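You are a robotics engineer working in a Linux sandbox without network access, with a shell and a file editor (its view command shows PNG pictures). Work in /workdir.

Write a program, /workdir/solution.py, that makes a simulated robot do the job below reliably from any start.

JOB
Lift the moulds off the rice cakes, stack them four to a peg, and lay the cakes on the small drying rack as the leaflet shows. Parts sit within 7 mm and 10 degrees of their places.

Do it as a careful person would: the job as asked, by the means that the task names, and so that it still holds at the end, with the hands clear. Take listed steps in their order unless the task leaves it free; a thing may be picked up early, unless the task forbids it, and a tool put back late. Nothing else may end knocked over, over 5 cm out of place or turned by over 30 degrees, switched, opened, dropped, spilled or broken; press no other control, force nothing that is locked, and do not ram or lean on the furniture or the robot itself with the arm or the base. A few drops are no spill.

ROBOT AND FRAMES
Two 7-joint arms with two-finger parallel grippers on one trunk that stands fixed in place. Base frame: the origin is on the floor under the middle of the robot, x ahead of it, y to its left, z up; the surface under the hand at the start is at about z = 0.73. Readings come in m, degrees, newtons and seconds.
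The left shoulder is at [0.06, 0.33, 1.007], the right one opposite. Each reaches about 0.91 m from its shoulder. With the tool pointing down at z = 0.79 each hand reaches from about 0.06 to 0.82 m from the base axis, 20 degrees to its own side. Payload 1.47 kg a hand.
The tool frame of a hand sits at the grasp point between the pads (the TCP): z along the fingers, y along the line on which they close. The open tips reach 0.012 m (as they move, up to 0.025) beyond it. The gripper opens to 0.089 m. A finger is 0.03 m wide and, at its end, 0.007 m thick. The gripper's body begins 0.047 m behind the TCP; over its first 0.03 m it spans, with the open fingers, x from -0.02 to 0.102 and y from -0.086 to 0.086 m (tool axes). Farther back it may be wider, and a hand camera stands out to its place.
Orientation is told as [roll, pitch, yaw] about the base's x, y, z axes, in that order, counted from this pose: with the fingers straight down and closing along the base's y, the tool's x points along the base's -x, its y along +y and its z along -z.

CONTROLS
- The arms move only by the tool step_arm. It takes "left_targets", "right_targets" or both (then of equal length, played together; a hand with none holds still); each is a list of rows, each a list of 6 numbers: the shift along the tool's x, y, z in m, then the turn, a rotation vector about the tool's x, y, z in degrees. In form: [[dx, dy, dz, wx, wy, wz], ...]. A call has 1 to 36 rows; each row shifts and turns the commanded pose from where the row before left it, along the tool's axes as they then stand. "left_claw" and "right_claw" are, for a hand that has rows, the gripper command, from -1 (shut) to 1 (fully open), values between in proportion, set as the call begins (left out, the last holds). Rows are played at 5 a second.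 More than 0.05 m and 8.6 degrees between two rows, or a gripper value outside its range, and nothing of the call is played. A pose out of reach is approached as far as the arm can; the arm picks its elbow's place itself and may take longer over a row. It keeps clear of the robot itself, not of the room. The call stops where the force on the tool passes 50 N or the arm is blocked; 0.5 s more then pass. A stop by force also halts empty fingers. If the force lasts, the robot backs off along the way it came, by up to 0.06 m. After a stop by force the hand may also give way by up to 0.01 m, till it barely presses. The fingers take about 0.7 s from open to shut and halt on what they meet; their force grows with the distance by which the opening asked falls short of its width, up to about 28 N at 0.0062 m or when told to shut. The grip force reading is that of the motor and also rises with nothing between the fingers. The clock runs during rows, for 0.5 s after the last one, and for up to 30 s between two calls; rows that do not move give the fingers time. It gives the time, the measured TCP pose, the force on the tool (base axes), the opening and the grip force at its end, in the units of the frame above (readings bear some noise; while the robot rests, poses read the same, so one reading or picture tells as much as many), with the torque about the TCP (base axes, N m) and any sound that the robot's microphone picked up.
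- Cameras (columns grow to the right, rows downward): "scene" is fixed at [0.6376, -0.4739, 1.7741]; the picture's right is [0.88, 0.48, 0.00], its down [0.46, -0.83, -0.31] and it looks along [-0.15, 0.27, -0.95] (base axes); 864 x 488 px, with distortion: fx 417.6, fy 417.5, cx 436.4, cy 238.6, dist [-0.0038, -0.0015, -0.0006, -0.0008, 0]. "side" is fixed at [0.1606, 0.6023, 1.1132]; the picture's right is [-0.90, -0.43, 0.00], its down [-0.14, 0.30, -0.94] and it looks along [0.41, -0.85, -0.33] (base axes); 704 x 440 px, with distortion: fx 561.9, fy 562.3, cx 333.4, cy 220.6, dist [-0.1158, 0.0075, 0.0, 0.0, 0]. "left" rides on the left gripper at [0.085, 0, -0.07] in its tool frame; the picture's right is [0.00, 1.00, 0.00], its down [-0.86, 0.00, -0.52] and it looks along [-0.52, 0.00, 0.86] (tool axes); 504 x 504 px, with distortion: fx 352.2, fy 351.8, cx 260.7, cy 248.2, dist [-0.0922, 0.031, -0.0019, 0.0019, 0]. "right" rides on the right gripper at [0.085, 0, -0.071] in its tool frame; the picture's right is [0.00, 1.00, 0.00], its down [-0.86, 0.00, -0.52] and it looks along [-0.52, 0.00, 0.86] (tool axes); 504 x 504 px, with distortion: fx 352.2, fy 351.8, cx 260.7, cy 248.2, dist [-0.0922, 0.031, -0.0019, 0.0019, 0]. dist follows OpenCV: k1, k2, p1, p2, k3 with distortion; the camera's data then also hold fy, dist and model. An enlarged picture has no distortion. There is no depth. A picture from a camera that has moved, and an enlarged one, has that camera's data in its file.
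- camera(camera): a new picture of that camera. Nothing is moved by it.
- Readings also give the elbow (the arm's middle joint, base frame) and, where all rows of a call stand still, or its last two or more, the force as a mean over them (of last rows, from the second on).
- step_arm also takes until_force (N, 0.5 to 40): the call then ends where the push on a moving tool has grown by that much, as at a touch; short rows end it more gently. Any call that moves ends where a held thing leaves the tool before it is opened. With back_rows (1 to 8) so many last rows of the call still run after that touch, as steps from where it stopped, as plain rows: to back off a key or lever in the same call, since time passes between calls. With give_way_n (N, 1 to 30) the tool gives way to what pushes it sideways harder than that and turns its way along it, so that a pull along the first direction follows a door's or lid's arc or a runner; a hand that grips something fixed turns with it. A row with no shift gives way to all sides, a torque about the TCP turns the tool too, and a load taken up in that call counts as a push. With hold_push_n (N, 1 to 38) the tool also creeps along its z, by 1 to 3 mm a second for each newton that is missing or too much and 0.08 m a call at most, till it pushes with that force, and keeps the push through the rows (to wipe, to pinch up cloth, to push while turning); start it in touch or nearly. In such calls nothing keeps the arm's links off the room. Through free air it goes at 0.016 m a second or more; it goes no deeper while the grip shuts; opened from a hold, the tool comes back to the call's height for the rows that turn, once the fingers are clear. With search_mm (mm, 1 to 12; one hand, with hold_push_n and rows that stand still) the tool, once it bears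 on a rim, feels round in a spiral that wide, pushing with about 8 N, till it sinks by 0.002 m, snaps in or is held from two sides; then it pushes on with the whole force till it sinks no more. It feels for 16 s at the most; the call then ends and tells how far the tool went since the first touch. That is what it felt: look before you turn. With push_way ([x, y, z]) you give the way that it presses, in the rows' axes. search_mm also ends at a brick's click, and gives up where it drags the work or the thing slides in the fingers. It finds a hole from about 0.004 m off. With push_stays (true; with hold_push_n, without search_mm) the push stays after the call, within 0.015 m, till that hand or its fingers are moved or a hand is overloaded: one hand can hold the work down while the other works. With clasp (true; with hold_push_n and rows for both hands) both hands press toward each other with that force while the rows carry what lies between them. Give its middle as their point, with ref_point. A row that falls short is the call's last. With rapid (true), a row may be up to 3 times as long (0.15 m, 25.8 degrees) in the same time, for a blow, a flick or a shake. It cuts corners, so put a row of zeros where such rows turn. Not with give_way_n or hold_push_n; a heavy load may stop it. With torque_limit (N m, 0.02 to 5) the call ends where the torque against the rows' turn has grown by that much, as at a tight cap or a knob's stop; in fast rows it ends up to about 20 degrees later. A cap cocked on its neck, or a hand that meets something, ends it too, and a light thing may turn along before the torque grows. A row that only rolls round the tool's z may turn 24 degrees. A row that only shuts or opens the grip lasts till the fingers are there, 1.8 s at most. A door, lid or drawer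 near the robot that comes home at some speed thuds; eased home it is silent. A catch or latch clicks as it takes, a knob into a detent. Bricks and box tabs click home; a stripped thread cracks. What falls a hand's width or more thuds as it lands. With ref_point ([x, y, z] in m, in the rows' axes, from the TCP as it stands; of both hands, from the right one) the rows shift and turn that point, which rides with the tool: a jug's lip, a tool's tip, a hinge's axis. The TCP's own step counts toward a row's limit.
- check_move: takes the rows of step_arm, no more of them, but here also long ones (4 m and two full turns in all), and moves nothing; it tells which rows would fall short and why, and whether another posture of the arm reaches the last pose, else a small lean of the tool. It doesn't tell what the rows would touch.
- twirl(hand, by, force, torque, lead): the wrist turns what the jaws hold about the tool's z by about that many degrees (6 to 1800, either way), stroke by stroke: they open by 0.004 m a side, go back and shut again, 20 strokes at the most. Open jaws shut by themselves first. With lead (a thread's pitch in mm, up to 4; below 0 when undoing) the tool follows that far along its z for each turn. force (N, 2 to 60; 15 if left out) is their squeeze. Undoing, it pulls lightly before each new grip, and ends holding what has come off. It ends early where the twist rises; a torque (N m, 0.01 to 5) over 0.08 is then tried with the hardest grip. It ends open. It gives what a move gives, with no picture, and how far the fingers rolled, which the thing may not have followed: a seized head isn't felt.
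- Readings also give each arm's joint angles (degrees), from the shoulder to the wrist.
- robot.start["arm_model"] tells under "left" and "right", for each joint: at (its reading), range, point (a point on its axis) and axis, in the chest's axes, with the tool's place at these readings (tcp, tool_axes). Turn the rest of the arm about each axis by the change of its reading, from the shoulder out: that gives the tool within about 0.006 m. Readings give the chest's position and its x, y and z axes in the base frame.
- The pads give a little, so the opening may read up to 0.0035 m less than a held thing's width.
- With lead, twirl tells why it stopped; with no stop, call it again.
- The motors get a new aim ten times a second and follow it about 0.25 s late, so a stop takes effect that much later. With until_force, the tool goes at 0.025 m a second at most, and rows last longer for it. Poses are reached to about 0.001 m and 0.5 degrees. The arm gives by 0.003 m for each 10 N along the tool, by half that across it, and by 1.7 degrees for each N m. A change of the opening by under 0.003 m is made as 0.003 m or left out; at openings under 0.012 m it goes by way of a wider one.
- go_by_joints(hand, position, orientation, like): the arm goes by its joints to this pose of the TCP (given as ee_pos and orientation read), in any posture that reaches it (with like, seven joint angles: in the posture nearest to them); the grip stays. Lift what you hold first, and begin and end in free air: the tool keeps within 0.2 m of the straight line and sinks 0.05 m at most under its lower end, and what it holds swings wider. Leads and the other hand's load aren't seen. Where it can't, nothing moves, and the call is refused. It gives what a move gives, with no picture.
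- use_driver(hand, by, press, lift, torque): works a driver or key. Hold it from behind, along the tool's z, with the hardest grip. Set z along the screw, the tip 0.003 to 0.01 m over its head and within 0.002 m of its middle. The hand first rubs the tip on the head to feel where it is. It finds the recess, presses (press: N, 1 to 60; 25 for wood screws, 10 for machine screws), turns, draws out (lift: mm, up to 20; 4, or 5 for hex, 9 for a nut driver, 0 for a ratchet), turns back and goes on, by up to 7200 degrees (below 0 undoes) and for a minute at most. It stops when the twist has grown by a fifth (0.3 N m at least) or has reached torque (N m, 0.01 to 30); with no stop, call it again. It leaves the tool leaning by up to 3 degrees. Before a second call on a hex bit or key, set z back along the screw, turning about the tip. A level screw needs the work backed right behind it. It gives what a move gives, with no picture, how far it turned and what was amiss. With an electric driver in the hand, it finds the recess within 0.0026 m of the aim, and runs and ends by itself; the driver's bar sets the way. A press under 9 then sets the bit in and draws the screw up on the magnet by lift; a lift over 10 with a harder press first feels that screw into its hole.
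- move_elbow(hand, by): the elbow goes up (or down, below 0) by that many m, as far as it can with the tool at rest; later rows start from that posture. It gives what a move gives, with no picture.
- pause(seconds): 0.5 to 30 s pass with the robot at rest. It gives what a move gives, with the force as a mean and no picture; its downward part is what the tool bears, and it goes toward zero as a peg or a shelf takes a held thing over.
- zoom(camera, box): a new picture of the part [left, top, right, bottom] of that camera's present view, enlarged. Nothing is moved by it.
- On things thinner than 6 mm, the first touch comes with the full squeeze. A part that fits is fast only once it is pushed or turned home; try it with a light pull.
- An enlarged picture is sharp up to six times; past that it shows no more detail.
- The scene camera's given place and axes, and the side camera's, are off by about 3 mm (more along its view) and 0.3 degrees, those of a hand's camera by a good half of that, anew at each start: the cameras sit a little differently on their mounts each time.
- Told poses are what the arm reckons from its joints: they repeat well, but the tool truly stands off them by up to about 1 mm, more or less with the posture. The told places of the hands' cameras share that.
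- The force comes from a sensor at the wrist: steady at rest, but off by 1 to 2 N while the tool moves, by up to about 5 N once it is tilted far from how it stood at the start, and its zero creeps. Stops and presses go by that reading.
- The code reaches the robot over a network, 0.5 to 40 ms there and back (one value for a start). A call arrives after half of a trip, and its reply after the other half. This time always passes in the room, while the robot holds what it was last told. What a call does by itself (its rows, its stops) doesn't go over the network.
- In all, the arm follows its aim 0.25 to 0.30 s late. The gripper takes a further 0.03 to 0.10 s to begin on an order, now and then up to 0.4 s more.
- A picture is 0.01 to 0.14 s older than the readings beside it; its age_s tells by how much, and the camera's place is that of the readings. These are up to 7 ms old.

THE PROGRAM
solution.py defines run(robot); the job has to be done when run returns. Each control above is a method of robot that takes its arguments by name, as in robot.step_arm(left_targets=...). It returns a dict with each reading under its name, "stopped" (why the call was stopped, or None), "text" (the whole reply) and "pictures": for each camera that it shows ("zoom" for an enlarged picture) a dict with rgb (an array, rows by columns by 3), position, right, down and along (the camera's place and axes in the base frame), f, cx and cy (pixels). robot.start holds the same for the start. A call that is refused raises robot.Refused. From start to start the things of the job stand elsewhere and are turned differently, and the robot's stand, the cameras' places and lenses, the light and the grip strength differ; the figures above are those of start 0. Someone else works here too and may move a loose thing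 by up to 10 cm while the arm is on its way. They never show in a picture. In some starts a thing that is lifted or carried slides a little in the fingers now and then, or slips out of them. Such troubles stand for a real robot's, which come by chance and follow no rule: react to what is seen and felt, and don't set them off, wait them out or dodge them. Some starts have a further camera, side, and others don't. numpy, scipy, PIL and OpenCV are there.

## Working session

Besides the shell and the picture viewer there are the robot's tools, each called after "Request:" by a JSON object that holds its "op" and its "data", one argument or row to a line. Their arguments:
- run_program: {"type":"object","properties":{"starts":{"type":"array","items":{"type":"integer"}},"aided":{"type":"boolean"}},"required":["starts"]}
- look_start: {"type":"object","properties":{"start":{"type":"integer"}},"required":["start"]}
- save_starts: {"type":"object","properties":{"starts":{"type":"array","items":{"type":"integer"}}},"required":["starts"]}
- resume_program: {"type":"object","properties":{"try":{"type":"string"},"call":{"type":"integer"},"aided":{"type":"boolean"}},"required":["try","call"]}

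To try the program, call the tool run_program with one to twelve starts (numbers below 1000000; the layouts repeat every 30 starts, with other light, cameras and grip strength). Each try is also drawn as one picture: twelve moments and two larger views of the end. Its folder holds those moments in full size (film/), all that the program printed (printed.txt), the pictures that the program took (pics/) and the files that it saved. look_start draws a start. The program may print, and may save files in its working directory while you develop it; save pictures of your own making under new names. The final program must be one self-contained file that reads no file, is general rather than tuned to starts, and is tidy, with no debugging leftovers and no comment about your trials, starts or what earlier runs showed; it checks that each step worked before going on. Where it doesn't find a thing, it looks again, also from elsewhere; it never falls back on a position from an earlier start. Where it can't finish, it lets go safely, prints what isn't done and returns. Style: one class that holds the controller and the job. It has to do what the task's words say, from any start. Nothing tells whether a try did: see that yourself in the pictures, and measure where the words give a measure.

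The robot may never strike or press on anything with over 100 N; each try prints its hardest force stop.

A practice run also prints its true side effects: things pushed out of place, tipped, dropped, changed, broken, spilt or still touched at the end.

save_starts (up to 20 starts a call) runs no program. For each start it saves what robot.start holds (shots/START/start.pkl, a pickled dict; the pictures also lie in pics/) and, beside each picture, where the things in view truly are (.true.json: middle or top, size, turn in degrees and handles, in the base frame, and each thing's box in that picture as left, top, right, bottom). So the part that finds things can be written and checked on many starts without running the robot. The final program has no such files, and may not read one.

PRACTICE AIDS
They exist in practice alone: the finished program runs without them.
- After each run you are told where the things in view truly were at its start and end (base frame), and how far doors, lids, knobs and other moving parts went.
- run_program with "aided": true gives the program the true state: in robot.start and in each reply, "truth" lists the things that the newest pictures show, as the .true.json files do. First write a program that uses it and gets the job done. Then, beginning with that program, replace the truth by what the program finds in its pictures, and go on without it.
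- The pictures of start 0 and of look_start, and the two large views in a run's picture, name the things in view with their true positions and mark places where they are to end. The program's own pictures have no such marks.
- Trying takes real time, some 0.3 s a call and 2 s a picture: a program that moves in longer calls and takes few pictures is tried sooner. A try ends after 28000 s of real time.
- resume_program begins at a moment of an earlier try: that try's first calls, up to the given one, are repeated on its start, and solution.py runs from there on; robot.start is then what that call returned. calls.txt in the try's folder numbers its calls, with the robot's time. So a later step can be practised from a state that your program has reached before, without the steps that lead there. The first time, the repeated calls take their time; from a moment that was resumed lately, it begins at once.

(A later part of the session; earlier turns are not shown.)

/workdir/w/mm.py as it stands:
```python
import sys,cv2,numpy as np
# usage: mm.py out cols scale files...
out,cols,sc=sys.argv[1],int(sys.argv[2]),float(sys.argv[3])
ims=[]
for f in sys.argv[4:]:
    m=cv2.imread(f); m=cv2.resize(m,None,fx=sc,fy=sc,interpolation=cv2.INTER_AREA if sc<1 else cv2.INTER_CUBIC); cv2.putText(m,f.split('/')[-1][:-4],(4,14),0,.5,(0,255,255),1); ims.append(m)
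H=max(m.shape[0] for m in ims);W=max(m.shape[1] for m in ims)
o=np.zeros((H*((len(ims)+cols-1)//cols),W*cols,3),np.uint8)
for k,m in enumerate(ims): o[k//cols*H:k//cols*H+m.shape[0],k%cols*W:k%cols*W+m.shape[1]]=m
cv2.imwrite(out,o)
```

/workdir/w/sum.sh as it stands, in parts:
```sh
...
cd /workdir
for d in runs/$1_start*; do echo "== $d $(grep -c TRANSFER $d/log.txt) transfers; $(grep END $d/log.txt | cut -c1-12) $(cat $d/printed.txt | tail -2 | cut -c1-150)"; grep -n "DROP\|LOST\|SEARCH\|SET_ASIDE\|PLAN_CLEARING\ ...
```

Request:
{"op": "run_program", "data": {
  "starts": [26,7,10,12,15,18,20,23],
  "aided": true
}}

```text
start 26: the program ran to its end; ended at 1203 s after 580 calls; force stops 0; side effects: none; picture: runs/018_start26/film.png
truly, at the start (base frame, m): small drying rack middle [0.464, -0.234, 0.776], turned -94.0 degrees; white rice cake middle [0.365, 0.159, 0.742], turned -87.0 degrees; pink rice cake middle [0.369, 0.073, 0.742], turned -20.0 degrees; black rice cake middle [0.451, 0.163, 0.742], turned 47.0 degrees; deep ring mould middle [0.451, 0.163, 0.74], turned -87.0 degrees; white rice cake middle [0.455, 0.077, 0.742], turned 114.0 degrees; deep ring mould middle [0.455, 0.077, 0.74], turned -87.0 degrees; pink rice cake middle [0.537, 0.167, 0.742], turned -179.0 degrees; deep ring mould middle [0.537, 0.167, 0.74], turned -87.0 degrees; black rice cake middle [0.541, 0.081, 0.742], turned -112.0 degrees; deep ring mould middle [0.541, 0.081, 0.74], turned -87.0 degrees; pink rice cake middle [0.339, -0.53, 0.742], turned -44.0 degrees; white rice cake middle [0.344, -0.615, 0.742], turned 23.0 degrees; white rice cake middle [0.424, -0.524, 0.742], turned 90.0 degrees; deep ring mould middle [0.424, -0.524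, 0.74], turned -86.0 degrees; black rice cake middle [0.43, -0.61, 0.742], turned 157.0 degrees
truly, at the end (base frame, m): small drying rack middle [0.465, -0.234, 0.776], turned -94.0 degrees; white rice cake middle [0.364, -0.192, 0.753], turned -121.0 degrees; pink rice cake middle [0.437, -0.128, 0.753], turned -22.0 degrees; black rice cake middle [0.506, -0.133, 0.753], turned 41.0 degrees; deep ring mould middle [0.569, -0.312, 0.786], turned -92.0 degrees; white rice cake middle [0.359, -0.262, 0.753], turned 79.0 degrees; deep ring mould middle [0.578, -0.173, 0.786], turned -87.0 degrees; pink rice cake middle [0.428, -0.267, 0.753], turned -178.0 degrees; deep ring mould middle [0.57, -0.311, 0.756], turned -108.0 degrees; black rice cake middle [0.499, -0.271, 0.753], turned -100.0 degrees; deep ring mould middle [0.58, -0.173, 0.756], turned -82.0 degrees; pink rice cake middle [0.433, -0.197, 0.753], turned -42.0 degrees; white rice cake middle [0.354, -0.333, 0.753], turned 10.0 degrees; white rice cake middle [0.401, -0.403, 0.749], turned 70.0 degrees; deep ring mould middle [0.57, -0.311, 0.801], turned -87.0 degrees; black rice cake middle [0.501, -0.201, 0.753], turned 121.0 degrees
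Not in place: 1 black, 1 white

start 7: the program ran to its end; ended at 1494 s after 613 calls; force stops 0; side effects: none; picture: runs/018_start7/film.png
truly, at the start (base frame, m): small drying rack middle [0.558, -0.186, 0.776], turned -172.0 degrees; white rice cake middle [0.558, 0.232, 0.742], turned -93.0 degrees; pink rice cake middle [0.553, 0.146, 0.742], turned -26.0 degrees; black rice cake middle [0.644, 0.227, 0.742], turned 41.0 degrees; deep ring mould middle [0.644, 0.227, 0.74], turned -93.0 degrees; white rice cake middle [0.639, 0.141, 0.742], turned 108.0 degrees; deep ring mould middle [0.639, 0.141, 0.74], turned -93.0 degrees; pink rice cake middle [0.73, 0.222, 0.742], turned 175.0 degrees; deep ring mould middle [0.73, 0.222, 0.74], turned -93.0 degrees; black rice cake middle [0.725, 0.136, 0.742], turned -118.0 degrees; deep ring mould middle [0.725, 0.136, 0.74], turned -93.0 degrees; pink rice cake middle [0.476, -0.453, 0.742], turned -47.0 degrees; white rice cake middle [0.477, -0.539, 0.742], turned 20.0 degrees; white rice cake middle [0.562, -0.452, 0.742], turned 87.0 degrees; deep ring mould middle [0.562, -0.452, 0.74], turned -89.0 degrees; black rice cake middle [0.563, -0.538, 0.742], turned 154.0 degrees
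truly, at the end (base frame, m): small drying rack middle [0.559, -0.186, 0.776], turned -172.0 degrees; white rice cake middle [0.58, -0.082, 0.753], turned -98.0 degrees; pink rice cake middle [0.657, -0.137, 0.753], turned -7.0 degrees; black rice cake middle [0.459, -0.236, 0.753], turned 39.0 degrees; deep ring mould middle [0.504, -0.306, 0.786], turned -93.0 degrees; white rice cake middle [0.511, -0.091, 0.753], turned 106.0 degrees; deep ring mould middle [0.643, -0.284, 0.771], turned -89.0 degrees; pink rice cake middle [0.52, -0.158, 0.753], turned 175.0 degrees; deep ring mould middle [0.505, -0.306, 0.771], turned -103.0 degrees; black rice cake middle [0.527, -0.225, 0.753], turned -144.0 degrees; deep ring mould middle [0.504, -0.305, 0.756], turned -95.0 degrees; pink rice cake middle [0.45, -0.166, 0.753], turned -53.0 degrees; white rice cake middle [0.441, -0.096, 0.753], turned 78.0 degrees; white rice cake middle [0.648, -0.069, 0.753], turned 87.0 degrees; deep ring mould middle [0.642, -0.285, 0.786], turned -86.0 degrees; black rice cake middle [0.667, -0.207, 0.753], turned 150.0 degrees
All moulds are stacked and all cakes laid out.

start 10: the program ran to its end; ended at 1031 s after 520 calls; force stops 0; side effects: none; picture: runs/018_start10/film.png
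truly, at the start (base frame, m): small drying rack middle [0.477, -0.287, 0.776], turned -13.0 degrees; white rice cake middle [0.337, 0.087, 0.742], turned -91.0 degrees; pink rice cake middle [0.335, 0.001, 0.742], turned -24.0 degrees; black rice cake middle [0.423, 0.086, 0.742], turned 43.0 degrees; deep ring mould middle [0.423, 0.086, 0.74], turned -91.0 degrees; white rice cake middle [0.421, 0.0, 0.742], turned 110.0 degrees; deep ring mould middle [0.421, 0.0, 0.74], turned -91.0 degrees; pink rice cake middle [0.509, 0.085, 0.742], turned 177.0 degrees; deep ring mould middle [0.509, 0.085, 0.74], turned -91.0 degrees; black rice cake middle [0.507, -0.001, 0.742], turned -116.0 degrees; deep ring mould middle [0.507, -0.001, 0.74], turned -91.0 degrees; pink rice cake middle [0.359, -0.565, 0.742], turned -54.0 degrees; white rice cake middle [0.35, -0.65, 0.742], turned 13.0 degrees; white rice cake middle [0.445, -0.574, 0.742], turned 80.0 degrees; deep ring mould middle [0.445, -0.574, 0.74], turned -96.0 degrees; black rice cake middle [0.436, -0.659, 0.742], turned 147.0 degrees
truly, at the end (base frame, m): small drying rack middle [0.477, -0.287, 0.776], turned -13.0 degrees; white rice cake middle [0.557, -0.411, 0.753], turned -96.0 degrees; pink rice cake middle [0.369, -0.299, 0.753], turned -40.0 degrees; black rice cake middle [0.449, -0.247, 0.753], turned 37.0 degrees; deep ring mould middle [0.433, -0.166, 0.756], turned -94.0 degrees; white rice cake middle [0.351, -0.366, 0.753], turned 113.0 degrees; deep ring mould middle [0.569, -0.196, 0.756], turned -89.0 degrees; pink rice cake middle [0.57, -0.345, 0.753], turned -170.0 degrees; deep ring mould middle [0.569, -0.194, 0.801], turned -107.0 degrees; black rice cake middle [0.382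, -0.233, 0.753], turned -83.0 degrees; deep ring mould middle [0.571, -0.195, 0.771], turned -90.0 degrees; pink rice cake middle [0.505, -0.328, 0.753], turned -54.0 degrees; white rice cake middle [0.489, -0.396, 0.753], turned 22.0 degrees; white rice cake middle [0.42, -0.381, 0.753], turned 82.0 degrees; deep ring mould middle [0.57, -0.196, 0.786], turned -94.0 degrees; black rice cake middle [0.518, -0.262, 0.753], turned 155.0 degrees
All moulds are stacked and all cakes laid out.

start 12: the program ran to its end; ended at 1713 s after 594 calls; force stops 0; side effects: none; picture: runs/018_start12/film.png
truly, at the start (base frame, m): small drying rack middle [0.631, -0.258, 0.776], turned -88.0 degrees; white rice cake middle [0.466, 0.097, 0.742], turned -91.0 degrees; pink rice cake middle [0.464, 0.011, 0.742], turned -24.0 degrees; black rice cake middle [0.552, 0.095, 0.742], turned 43.0 degrees; deep ring mould middle [0.552, 0.095, 0.74], turned -91.0 degrees; white rice cake middle [0.55, 0.009, 0.742], turned 110.0 degrees; deep ring mould middle [0.55, 0.009, 0.74], turned -91.0 degrees; pink rice cake middle [0.638, 0.094, 0.742], turned 177.0 degrees; deep ring mould middle [0.638, 0.094, 0.74], turned -91.0 degrees; black rice cake middle [0.636, 0.008, 0.742], turned -116.0 degrees; deep ring mould middle [0.636, 0.008, 0.74], turned -91.0 degrees; pink rice cake middle [0.523, -0.513, 0.742], turned -49.0 degrees; white rice cake middle [0.522, -0.599, 0.742], turned 18.0 degrees; white rice cake middle [0.609, -0.514, 0.742], turned 85.0 degrees; deep ring mould middle [0.609, -0.514, 0.74], turned -91.0 degrees; black rice cake middle [0.608, -0.6, 0.742], turned 152.0 degrees
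truly, at the end (base frame, m): small drying rack middle [0.631, -0.258, 0.776], turned -88.0 degrees; white rice cake middle [0.523, -0.156, 0.753], turned -138.0 degrees; pink rice cake middle [0.487, -0.051, 0.765], turned -26.0 degrees; black rice cake middle [0.668, -0.359, 0.753], turned -1.0 degrees; deep ring mould middle [0.724, -0.252, 0.756], turned 140.0 degrees; white rice cake middle [0.528, -0.296, 0.753], turned 94.0 degrees; deep ring mould middle [0.744, -0.324, 0.771], turned -96.0 degrees; pink rice cake middle [0.597, -0.293, 0.753], turned 169.0 degrees; deep ring mould middle [0.738, -0.181, 0.771], turned -91.0 degrees; black rice cake middle [0.662, -0.152, 0.753], turned -71.0 degrees; deep ring mould middle [0.738, -0.182, 0.756], turned -95.0 degrees; pink rice cake middle [0.593, -0.154, 0.753], turned -39.0 degrees; white rice cake middle [0.531, -0.365, 0.753], turned 27.0 degrees; white rice cake middle [0.526, -0.226, 0.753], turned 55.0 degrees; deep ring mould middle [0.743, -0.324, 0.756], turned -95.0 degrees; black rice cake middle [0.664, -0.221, 0.753], turned 130.0 degrees
Not in place: 2 mould, 1 pink

start 15: the program ran to its end; ended at 1266 s after 548 calls; force stops 0; side effects: none; picture: runs/018_start15/film.png
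truly, at the start (base frame, m): small drying rack middle [0.511, -0.244, 0.776], turned -88.0 degrees; white rice cake middle [0.457, 0.172, 0.742], turned -96.0 degrees; pink rice cake middle [0.448, 0.086, 0.742], turned -29.0 degrees; black rice cake middle [0.542, 0.163, 0.742], turned 38.0 degrees; deep ring mould middle [0.542, 0.163, 0.74], turned -96.0 degrees; white rice cake middle [0.534, 0.078, 0.742], turned 105.0 degrees; deep ring mould middle [0.534, 0.078, 0.74], turned -96.0 degrees; pink rice cake middle [0.628, 0.155, 0.742], turned 172.0 degrees; deep ring mould middle [0.628, 0.155, 0.74], turned -96.0 degrees; black rice cake middle [0.619, 0.069, 0.742], turned -121.0 degrees; deep ring mould middle [0.619, 0.069, 0.74], turned -96.0 degrees; pink rice cake middle [0.452, -0.528, 0.742], turned -49.0 degrees; white rice cake middle [0.45, -0.614, 0.742], turned 18.0 degrees; white rice cake middle [0.538, -0.53, 0.742], turned 85.0 degrees; deep ring mould middle [0.538, -0.53, 0.74], turned -91.0 degrees; black rice cake middle [0.536, -0.616, 0.742], turned 152.0 degrees
truly, at the end (base frame, m): small drying rack middle [0.511, -0.244, 0.776], turned -88.0 degrees; white rice cake middle [0.408, -0.211, 0.753], turned -109.0 degrees; pink rice cake middle [0.481, -0.349, 0.753], turned -25.0 degrees; black rice cake middle [0.614, 0.072, 0.742], turned 36.0 degrees; deep ring mould middle [0.569, -0.114, 0.756], turned -180.0 degrees; white rice cake middle [0.407, -0.141, 0.753], turned 108.0 degrees; deep ring mould middle [0.623, -0.31, 0.801], turned -96.0 degrees; pink rice cake middle [0.476, -0.211, 0.753], turned 152.0 degrees; deep ring mould middle [0.618, -0.171, 0.756], turned -112.0 degrees; black rice cake middle [0.548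, -0.277, 0.753], turned -89.0 degrees; deep ring mould middle [0.624, -0.312, 0.771], turned -90.0 degrees; pink rice cake middle [0.474, -0.141, 0.753], turned -54.0 degrees; white rice cake middle [0.411, -0.351, 0.753], turned 19.0 degrees; white rice cake middle [0.412, -0.281, 0.753], turned 115.0 degrees; deep ring mould middle [0.619, -0.172, 0.786], turned -92.0 degrees; black rice cake middle [0.544, -0.208, 0.753], turned 123.0 degrees
Not in place: 1 mould, 1 black

start 18: the program ran to its end; ended at 1020 s after 481 calls; force stops 0; side effects: none; picture: runs/018_start18/film.png
truly, at the start (base frame, m): small drying rack middle [0.545, -0.223, 0.776], turned -85.0 degrees; white rice cake middle [0.434, 0.182, 0.742], turned -104.0 degrees; pink rice cake middle [0.412, 0.099, 0.742], turned -37.0 degrees; black rice cake middle [0.517, 0.161, 0.742], turned 30.0 degrees; deep ring mould middle [0.517, 0.161, 0.74], turned -104.0 degrees; white rice cake middle [0.496, 0.077, 0.742], turned 97.0 degrees; deep ring mould middle [0.496, 0.077, 0.74], turned -104.0 degrees; pink rice cake middle [0.6, 0.139, 0.742], turned 164.0 degrees; deep ring mould middle [0.6, 0.139, 0.74], turned -104.0 degrees; black rice cake middle [0.579, 0.056, 0.742], turned -129.0 degrees; deep ring mould middle [0.579, 0.056, 0.74], turned -104.0 degrees; pink rice cake middle [0.427, -0.532, 0.742], turned -36.0 degrees; white rice cake middle [0.445, -0.616, 0.742], turned 31.0 degrees; white rice cake middle [0.511, -0.514, 0.742], turned 98.0 degrees; deep ring mould middle [0.511, -0.514, 0.74], turned -78.0 degrees; black rice cake middle [0.529, -0.598, 0.742], turned 165.0 degrees
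truly, at the end (base frame, m): small drying rack middle [0.545, -0.223, 0.776], turned -85.0 degrees; white rice cake middle [0.432, -0.127, 0.753], turned 175.0 degrees; pink rice cake middle [0.509, -0.19, 0.753], turned -26.0 degrees; black rice cake middle [0.584, -0.255, 0.753], turned 80.0 degrees; deep ring mould middle [0.65, -0.143, 0.786], turned -104.0 degrees; white rice cake middle [0.444, -0.267, 0.753], turned 82.0 degrees; deep ring mould middle [0.661, -0.283, 0.786], turned -106.0 degrees; pink rice cake middle [0.503, -0.122, 0.753], turned 153.0 degrees; deep ring mould middle [0.65, -0.144, 0.756], turned -105.0 degrees; black rice cake middle [0.571, -0.117, 0.753], turned -158.0 degrees; deep ring mould middle [0.661, -0.281, 0.771], turned -107.0 degrees; pink rice cake middle [0.514, -0.262, 0.753], turned -36.0 degrees; white rice cake middle [0.44, -0.197, 0.753], turned 5.0 degrees; white rice cake middle [0.45, -0.336, 0.753], turned 40.0 degrees; deep ring mould middle [0.649, -0.144, 0.801], turned -76.0 degrees; black rice cake middle [0.588, -0.324, 0.753], turned 165.0 degrees
All moulds are stacked and all cakes laid out.

start 20: the program ran to its end; ended at 1141 s after 571 calls; force stops 0; side effects: none; picture: runs/018_start20/film.png
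truly, at the start (base frame, m): small drying rack middle [0.446, -0.154, 0.776], turned 91.0 degrees; white rice cake middle [0.377, 0.237, 0.742], turned -95.0 degrees; pink rice cake middle [0.37, 0.151, 0.742], turned -28.0 degrees; black rice cake middle [0.463, 0.23, 0.742], turned 39.0 degrees; deep ring mould middle [0.463, 0.23, 0.74], turned -95.0 degrees; white rice cake middle [0.456, 0.144, 0.742], turned 106.0 degrees; deep ring mould middle [0.456, 0.144, 0.74], turned -95.0 degrees; pink rice cake middle [0.549, 0.223, 0.742], turned 173.0 degrees; deep ring mould middle [0.549, 0.223, 0.74], turned -95.0 degrees; black rice cake middle [0.542, 0.137, 0.742], turned -120.0 degrees; deep ring mould middle [0.542, 0.137, 0.74], turned -95.0 degrees; pink rice cake middle [0.382, -0.425, 0.742], turned -45.0 degrees; white rice cake middle [0.386, -0.511, 0.742], turned 22.0 degrees; white rice cake middle [0.468, -0.421, 0.742], turned 89.0 degrees; deep ring mould middle [0.468, -0.421, 0.74], turned -87.0 degrees; black rice cake middle [0.472, -0.507, 0.742], turned 156.0 degrees
truly, at the end (base frame, m): small drying rack middle [0.446, -0.154, 0.776], turned 91.0 degrees; white rice cake middle [0.55, -0.116, 0.753], turned -114.0 degrees; pink rice cake middle [0.479, -0.049, 0.753], turned -27.0 degrees; black rice cake middle [0.414, -0.26, 0.753], turned -7.0 degrees; deep ring mould middle [0.334, -0.085, 0.756], turned -92.0 degrees; white rice cake middle [0.547, -0.049, 0.753], turned 92.0 degrees; deep ring mould middle [0.338, -0.226, 0.786], turned -95.0 degrees; pink rice cake middle [0.483, -0.189, 0.753], turned 173.0 degrees; deep ring mould middle [0.337, -0.226, 0.801], turned -128.0 degrees; black rice cake middle [0.411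, -0.05, 0.753], turned -71.0 degrees; deep ring mould middle [0.338, -0.227, 0.756], turned -96.0 degrees; pink rice cake middle [0.483, -0.256, 0.753], turned -57.0 degrees; white rice cake middle [0.552, -0.255, 0.753], turned 19.0 degrees; white rice cake middle [0.552, -0.186, 0.753], turned 140.0 degrees; deep ring mould middle [0.335, -0.085, 0.786], turned -86.0 degrees; black rice cake middle [0.413, -0.189, 0.753], turned 142.0 degrees
All moulds are stacked and all cakes laid out.

start 23: the program ran to its end; ended at 2111 s after 702 calls; force stops 0; side effects: none; picture: runs/018_start23/film.png
truly, at the start (base frame, m): small drying rack middle [0.429, -0.163, 0.776], turned -93.0 degrees; white rice cake middle [0.31, 0.19, 0.742], turned -86.0 degrees; pink rice cake middle [0.315, 0.104, 0.742], turned -19.0 degrees; black rice cake middle [0.396, 0.196, 0.742], turned 48.0 degrees; deep ring mould middle [0.396, 0.196, 0.74], turned -86.0 degrees; white rice cake middle [0.401, 0.11, 0.742], turned 115.0 degrees; deep ring mould middle [0.401, 0.11, 0.74], turned -86.0 degrees; pink rice cake middle [0.482, 0.201, 0.742], turned -178.0 degrees; deep ring mould middle [0.482, 0.201, 0.74], turned -86.0 degrees; black rice cake middle [0.487, 0.115, 0.742], turned -111.0 degrees; deep ring mould middle [0.487, 0.115, 0.74], turned -86.0 degrees; pink rice cake middle [0.358, -0.438, 0.742], turned -57.0 degrees; white rice cake middle [0.345, -0.523, 0.742], turned 10.0 degrees; white rice cake middle [0.443, -0.452, 0.742], turned 77.0 degrees; deep ring mould middle [0.443, -0.452, 0.74], turned -99.0 degrees; black rice cake middle [0.43, -0.537, 0.742], turned 144.0 degrees
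truly, at the end (base frame, m): small drying rack middle [0.429, -0.163, 0.776], turned -93.0 degrees; white rice cake middle [0.32, -0.261, 0.753], turned -90.0 degrees; pink rice cake middle [0.402, -0.057, 0.753], turned -5.0 degrees; black rice cake middle [0.469, -0.06, 0.753], turned 38.0 degrees; deep ring mould middle [0.535, -0.24, 0.771], turned -91.0 degrees; white rice cake middle [0.325, -0.121, 0.753], turned 82.0 degrees; deep ring mould middle [0.543, -0.099, 0.801], turned -83.0 degrees; pink rice cake middle [0.399, -0.127, 0.753], turned -177.0 degrees; deep ring mould middle [0.544, -0.1, 0.756], turned -75.0 degrees; black rice cake middle [0.463, -0.2, 0.753], turned -100.0 degrees; deep ring mould middle [0.544, -0.099, 0.771], turned -85.0 degrees; pink rice cake middle [0.388, -0.264, 0.753], turned -63.0 degrees; white rice cake middle [0.323, -0.192, 0.753], turned -3.0 degrees; white rice cake middle [0.442, -0.451, 0.742], turned 77.0 degrees; deep ring mould middle [0.534, -0.238, 0.786], turned -171.0 degrees; black rice cake middle [0.465, -0.13, 0.753], turned 118.0 degrees
Not in place: 1 pink, 1 white
```

```bash
cd /workdir; for s in 26 12 15 23; do echo == $s; grep -n "DROP\|SEARCH\|SET_ASIDE\|plan_clearing -> F\|approach -> False\|deliver -> False\|Traceback\|held thing\|blocked\|50 N\|parts.*ASKEW\|INSPECT" runs/018_start$s/log.txt | sed -e 's/mv \(.\) t=\([0-9.]*\).*\(held thing\|blocked\|50 N\).*/mv \1 \2 \3/' | cut -c1-130 | head -44; done; cd w; F=""; for s in 26 12 15 23; do F="$F $(grep -n -A12 'INSPECT' ../runs/018_start$s/log.txt | grep 'look ' | head -1 | sed -e "s/.*look \([0-9]*\) .*/..\/runs\/018_start$s\/\1_look_over.jpg/")"; done; python3 mm.py /tmp/a.png 4 1 $F
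```

```text
== 26
70:SEARCH ('mould',)
225:DROP mould [  0.466  -0.5     0.86  231.169   0.072] share 0.25
232:SEARCH ('mould',)
235:    parts + mould[ 0.459 -0.501]ASKEW(b13 s[0.02 0.04]) 
254:DROP mould [  0.578  -0.174   0.86  234.285   0.198] share 1.00
262:SEARCH ('mould',)
318:  approach -> False 
346:SET_ASIDE ()
357:SEARCH ('mould',)
520:DROP black [  0.507  -0.312   0.86  155.697   0.   ] share 0.54
528:SEARCH ('black',)
531:    parts + black[ 0.505 -0.312]ASKEW(b23 s[-0.12  0.45]) 
576:  approach -> False 
593:  approach -> False 
614:    mv r 789.3 held thing
639:    mv r 808.7 held thing
664:    mv r 827.5 held thing
683:  approach -> False 
695:  plan_clearing -> False 
710:DROP pink [  0.481  -0.509   0.86  276.098   0.   ] share 0.36
719:  plan_clearing -> False 
720:SEARCH ('pink',)
757:  plan_clearing -> False 
789:  plan_clearing -> False 
821:  plan_clearing -> False 
852:  plan_clearing -> False 
867:DROP white [  0.391  -0.393   0.86  217.239   0.   ] share 0.50
877:  plan_clearing -> False 
878:SEARCH ('white',)
881:    parts + white[ 0.399 -0.4  ]ASKEW(b10 s[-0.    0.48]) 
918:  plan_clearing -> False 
927:  approach -> False 
942:  plan_clearing -> False 
978:  plan_clearing -> False 
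998:    parts  - white[ 0.399 -0.4  ]ASKEW(b10 s[-0.    0.48])
1014:  plan_clearing -> False 
1015:SEARCH ('white',)
1018:    parts + white[ 0.401 -0.402]ASKEW(b10 s[-0.    0.48]) 
1021:  plan_clearing -> False 
1022:INSPECT ()
1029:    parts  - white[ 0.401 -0.402]ASKEW(b10 s[-0.    0.48])
1049:  plan_clearing -> False 
1050:SEARCH ('white',)
1053:    parts + white[ 0.399 -0.402]ASKEW(b10 s[-0.    0.48]) 
== 12
85:DROP mould [  0.71  -0.43   0.86 223.36   7.98] share 0.41
92:SEARCH ('mould',)
95:    parts + mould[ 0.712 -0.425]ASKEW(b25 s[-0.03  0.03]) 
114:DROP mould [  0.729  -0.293   0.86  233.2     0.318] share 0.92
122:SEARCH ('mould',)
280:DROP mould [  0.732  -0.227   0.86  222.31    7.509] share 0.88
287:SEARCH ('mould',)
344:    parts + white[ 0.708 -0.426]ASKEW(b11 s[0.15 0.55]) 
387:SET_ASIDE ()
439:  approach -> False 
455:  approach -> False 
463:    parts + mould[ 0.727 -0.24 ]ASKEW(b28 s[-0.32 -0.27]) 
475:  approach -> False 
485:    parts + mould[ 0.728 -0.239] - mould[ 0.711 -0.25 ]ASKEW(b28 s[0.11 0.25])
494:  approach -> False 
509:  approach -> False 
517:    parts + mould[ 0.728 -0.24 ]ASKEW(b28 s[-0.32 -0.27]) 
521:  plan_clearing -> False 
565:  plan_clearing -> False 
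601:  plan_clearing -> False 
638:  plan_clearing -> False 
674:  plan_clearing -> False 
709:  plan_clearing -> False 
745:  plan_clearing -> False 
762:DROP pink [  0.486  -0.052   0.86  229.189   0.   ] share 0.17
772:  plan_clearing -> False 
773:SEARCH ('pink',)
777:    parts + pink[ 0.487 -0.051]ASKEW(b28 s[-0. -0.]) 
814:  plan_clearing -> False 
816:  plan_clearing -> False 
852:  plan_clearing -> False 
854:  plan_clearing -> False 
890:  plan_clearing -> False 
892:  plan_clearing -> False 
901:  approach -> False 
916:  plan_clearing -> False 
918:  plan_clearing -> False 
935:DROP white [  0.467   0.098   0.86  226.45    0.   ] share 0.00
945:  plan_clearing -> False 
947:  plan_clearing -> False 
984:  plan_clearing -> False 
986:  plan_clearing -> False 
988:  plan_clearing -> False 
989:INSPECT ()
== 15
114:DROP mould [  0.594  -0.143   0.86  221.76    3.73 ] share 0.65
122:SEARCH ('mould',)
125:    parts + mould[ 0.569 -0.111]ASKEW(b21 s[-0.01  0.16]) 
145:DROP mould [  0.618   0.071   0.86  223.089   8.   ] share 0.00
153:SEARCH ('mould',)
334:    parts  - mould[ 0.569 -0.111]ASKEW(b21 s[-0.01  0.16])
335:  approach -> False 
343:    parts + mould[ 0.57  -0.109]ASKEW(b21 s[0.1  0.22]) 
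353:    parts  - mould[ 0.57  -0.109]ASKEW(b21 s[0.1  0.22])
354:  approach -> False 
362:    parts + mould[ 0.57  -0.109]ASKEW(b20 s[0.1  0.23]) 
372:    parts  - mould[ 0.57  -0.109]ASKEW(b20 s[0.1  0.23])
373:  approach -> False 
381:    parts + mould[ 0.57  -0.109]ASKEW(b20 s[0.09 0.23]) 
391:    parts  - mould[ 0.57  -0.109]ASKEW(b20 s[0.09 0.23])
392:  approach -> False 
400:    parts + mould[ 0.57  -0.109]ASKEW(b20 s[0.1  0.23]) 
410:    parts  - mould[ 0.57  -0.109]ASKEW(b20 s[0.1  0.23])
411:  approach -> False 
419:    parts + mould[ 0.57  -0.109]ASKEW(b21 s[0.1  0.23]) 
424:  plan_clearing -> False 
441:DROP black [  0.547  -0.275   0.86  156.38    0.   ] share 1.00
451:  plan_clearing -> False 
452:SEARCH ('black',)
456:    parts + black[ 0.548 -0.275] - mould[ 0.57  -0.109]ASKEW(b21 s[0.1  0.23])
488:SEARCH ('mould',)
491:    parts + mould[ 0.569 -0.111]ASKEW(b24 s[0.06 0.2 ]) 
494:  plan_clearing -> False 
529:  plan_clearing -> False 
548:SET_ASIDE ()
563:  plan_clearing -> False 
581:SET_ASIDE ()
596:  plan_clearing -> False 
598:  plan_clearing -> False 
615:DROP pink [  0.594  -0.541   0.86  212.991   0.   ] share 0.18
624:  plan_clearing -> False 
626:  plan_clearing -> False 
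627:SEARCH ('pink',)
641:  approach -> False 
655:  plan_clearing -> False 
657:  plan_clearing -> False 
674:DROP pink [  0.455  -0.507   0.86  130.358   0.   ] share 0.10
684:  plan_clearing -> False 
686:  plan_clearing -> False 
== 23
146:DROP mould [  0.528  -0.381   0.86  215.166   7.927] share 0.38
153:SEARCH ('mould',)
156:    parts + mould[ 0.532 -0.367]ASKEW(b13 s[-0.09 -0.47]) 
175:DROP mould [  0.484  -0.357   0.86  221.653   0.075] share 0.45
183:SEARCH ('mould',)
234:    parts + mould[ 0.488 -0.361]ASKEW(b29 s[ 0.35 -0.36]) 
349:  approach -> False 
356:    parts  - mould[ 0.483 -0.353]ASKEW(b19 s[ 0.13 -0.14])
359:SEARCH ('mould',)
380:  approach -> False 
387:SEARCH ('mould',)
437:    parts + mould[ 0.485 -0.355]ASKEW(b18 s[ 0.39 -0.31]) 
446:    parts  - mould[ 0.485 -0.355]ASKEW(b18 s[ 0.39 -0.31])
447:  approach -> False 
455:SEARCH ('mould',)
507:    parts + mould[ 0.488 -0.362]ASKEW(b30 s[ 0.35 -0.35]) 
519:    parts  - mould[ 0.491 -0.36 ]ASKEW(b26 s[ 0.27 -0.28])
520:  approach -> False 
529:SEARCH ('mould',)
549:  approach -> False 
556:SEARCH ('mould',)
611:    parts + mould[ 0.486 -0.357]ASKEW(b22 s[ 0.36 -0.34]) 
631:SET_ASIDE ()
636:    mv r 1416.3 held thing
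641:SEARCH ('mould',)
897:DROP pink [  0.355  -0.046   0.86  137.911   0.   ] share 0.50
906:SEARCH ('pink',)
925:DROP pink [  0.352  -0.054   0.86  112.823   0.   ] share 0.06
934:SEARCH ('pink',)
1015:DROP pink [  0.474  -0.437   0.86  222.456   0.   ] share 0.31
1023:SEARCH ('pink',)
1026:    parts + pink[ 0.475 -0.436]ASKEW(b14 s[-0.55 -0.15]) 
1060:  approach -> False 
1068:    parts + white[ 0.441 -0.452]ASKEW(b14 s[0.55 0.15]) 
1078:    parts  - white[ 0.441 -0.452]ASKEW(b14 s[0.55 0.15])
1079:  approach -> False 
1087:    parts + white[ 0.441 -0.451]ASKEW(b14 s[0.55 0.15]) 
1097:    parts  - white[ 0.441 -0.451]ASKEW(b14 s[0.55 0.15])
1098:  approach -> False 
1106:    parts + white[ 0.44  -0.451]ASKEW(b14 s[0.55 0.15]) 
1116:    parts  - white[ 0.44  -0.451]ASKEW(b14 s[0.55 0.15])
1117:  approach -> False 
1125:    parts + white[ 0.44  -0.451]ASKEW(b14 s[0.55 0.15]) 
1138:    parts  - white[ 0.448 -0.445]ASKEW(b17 s[0.7  0.19])
```

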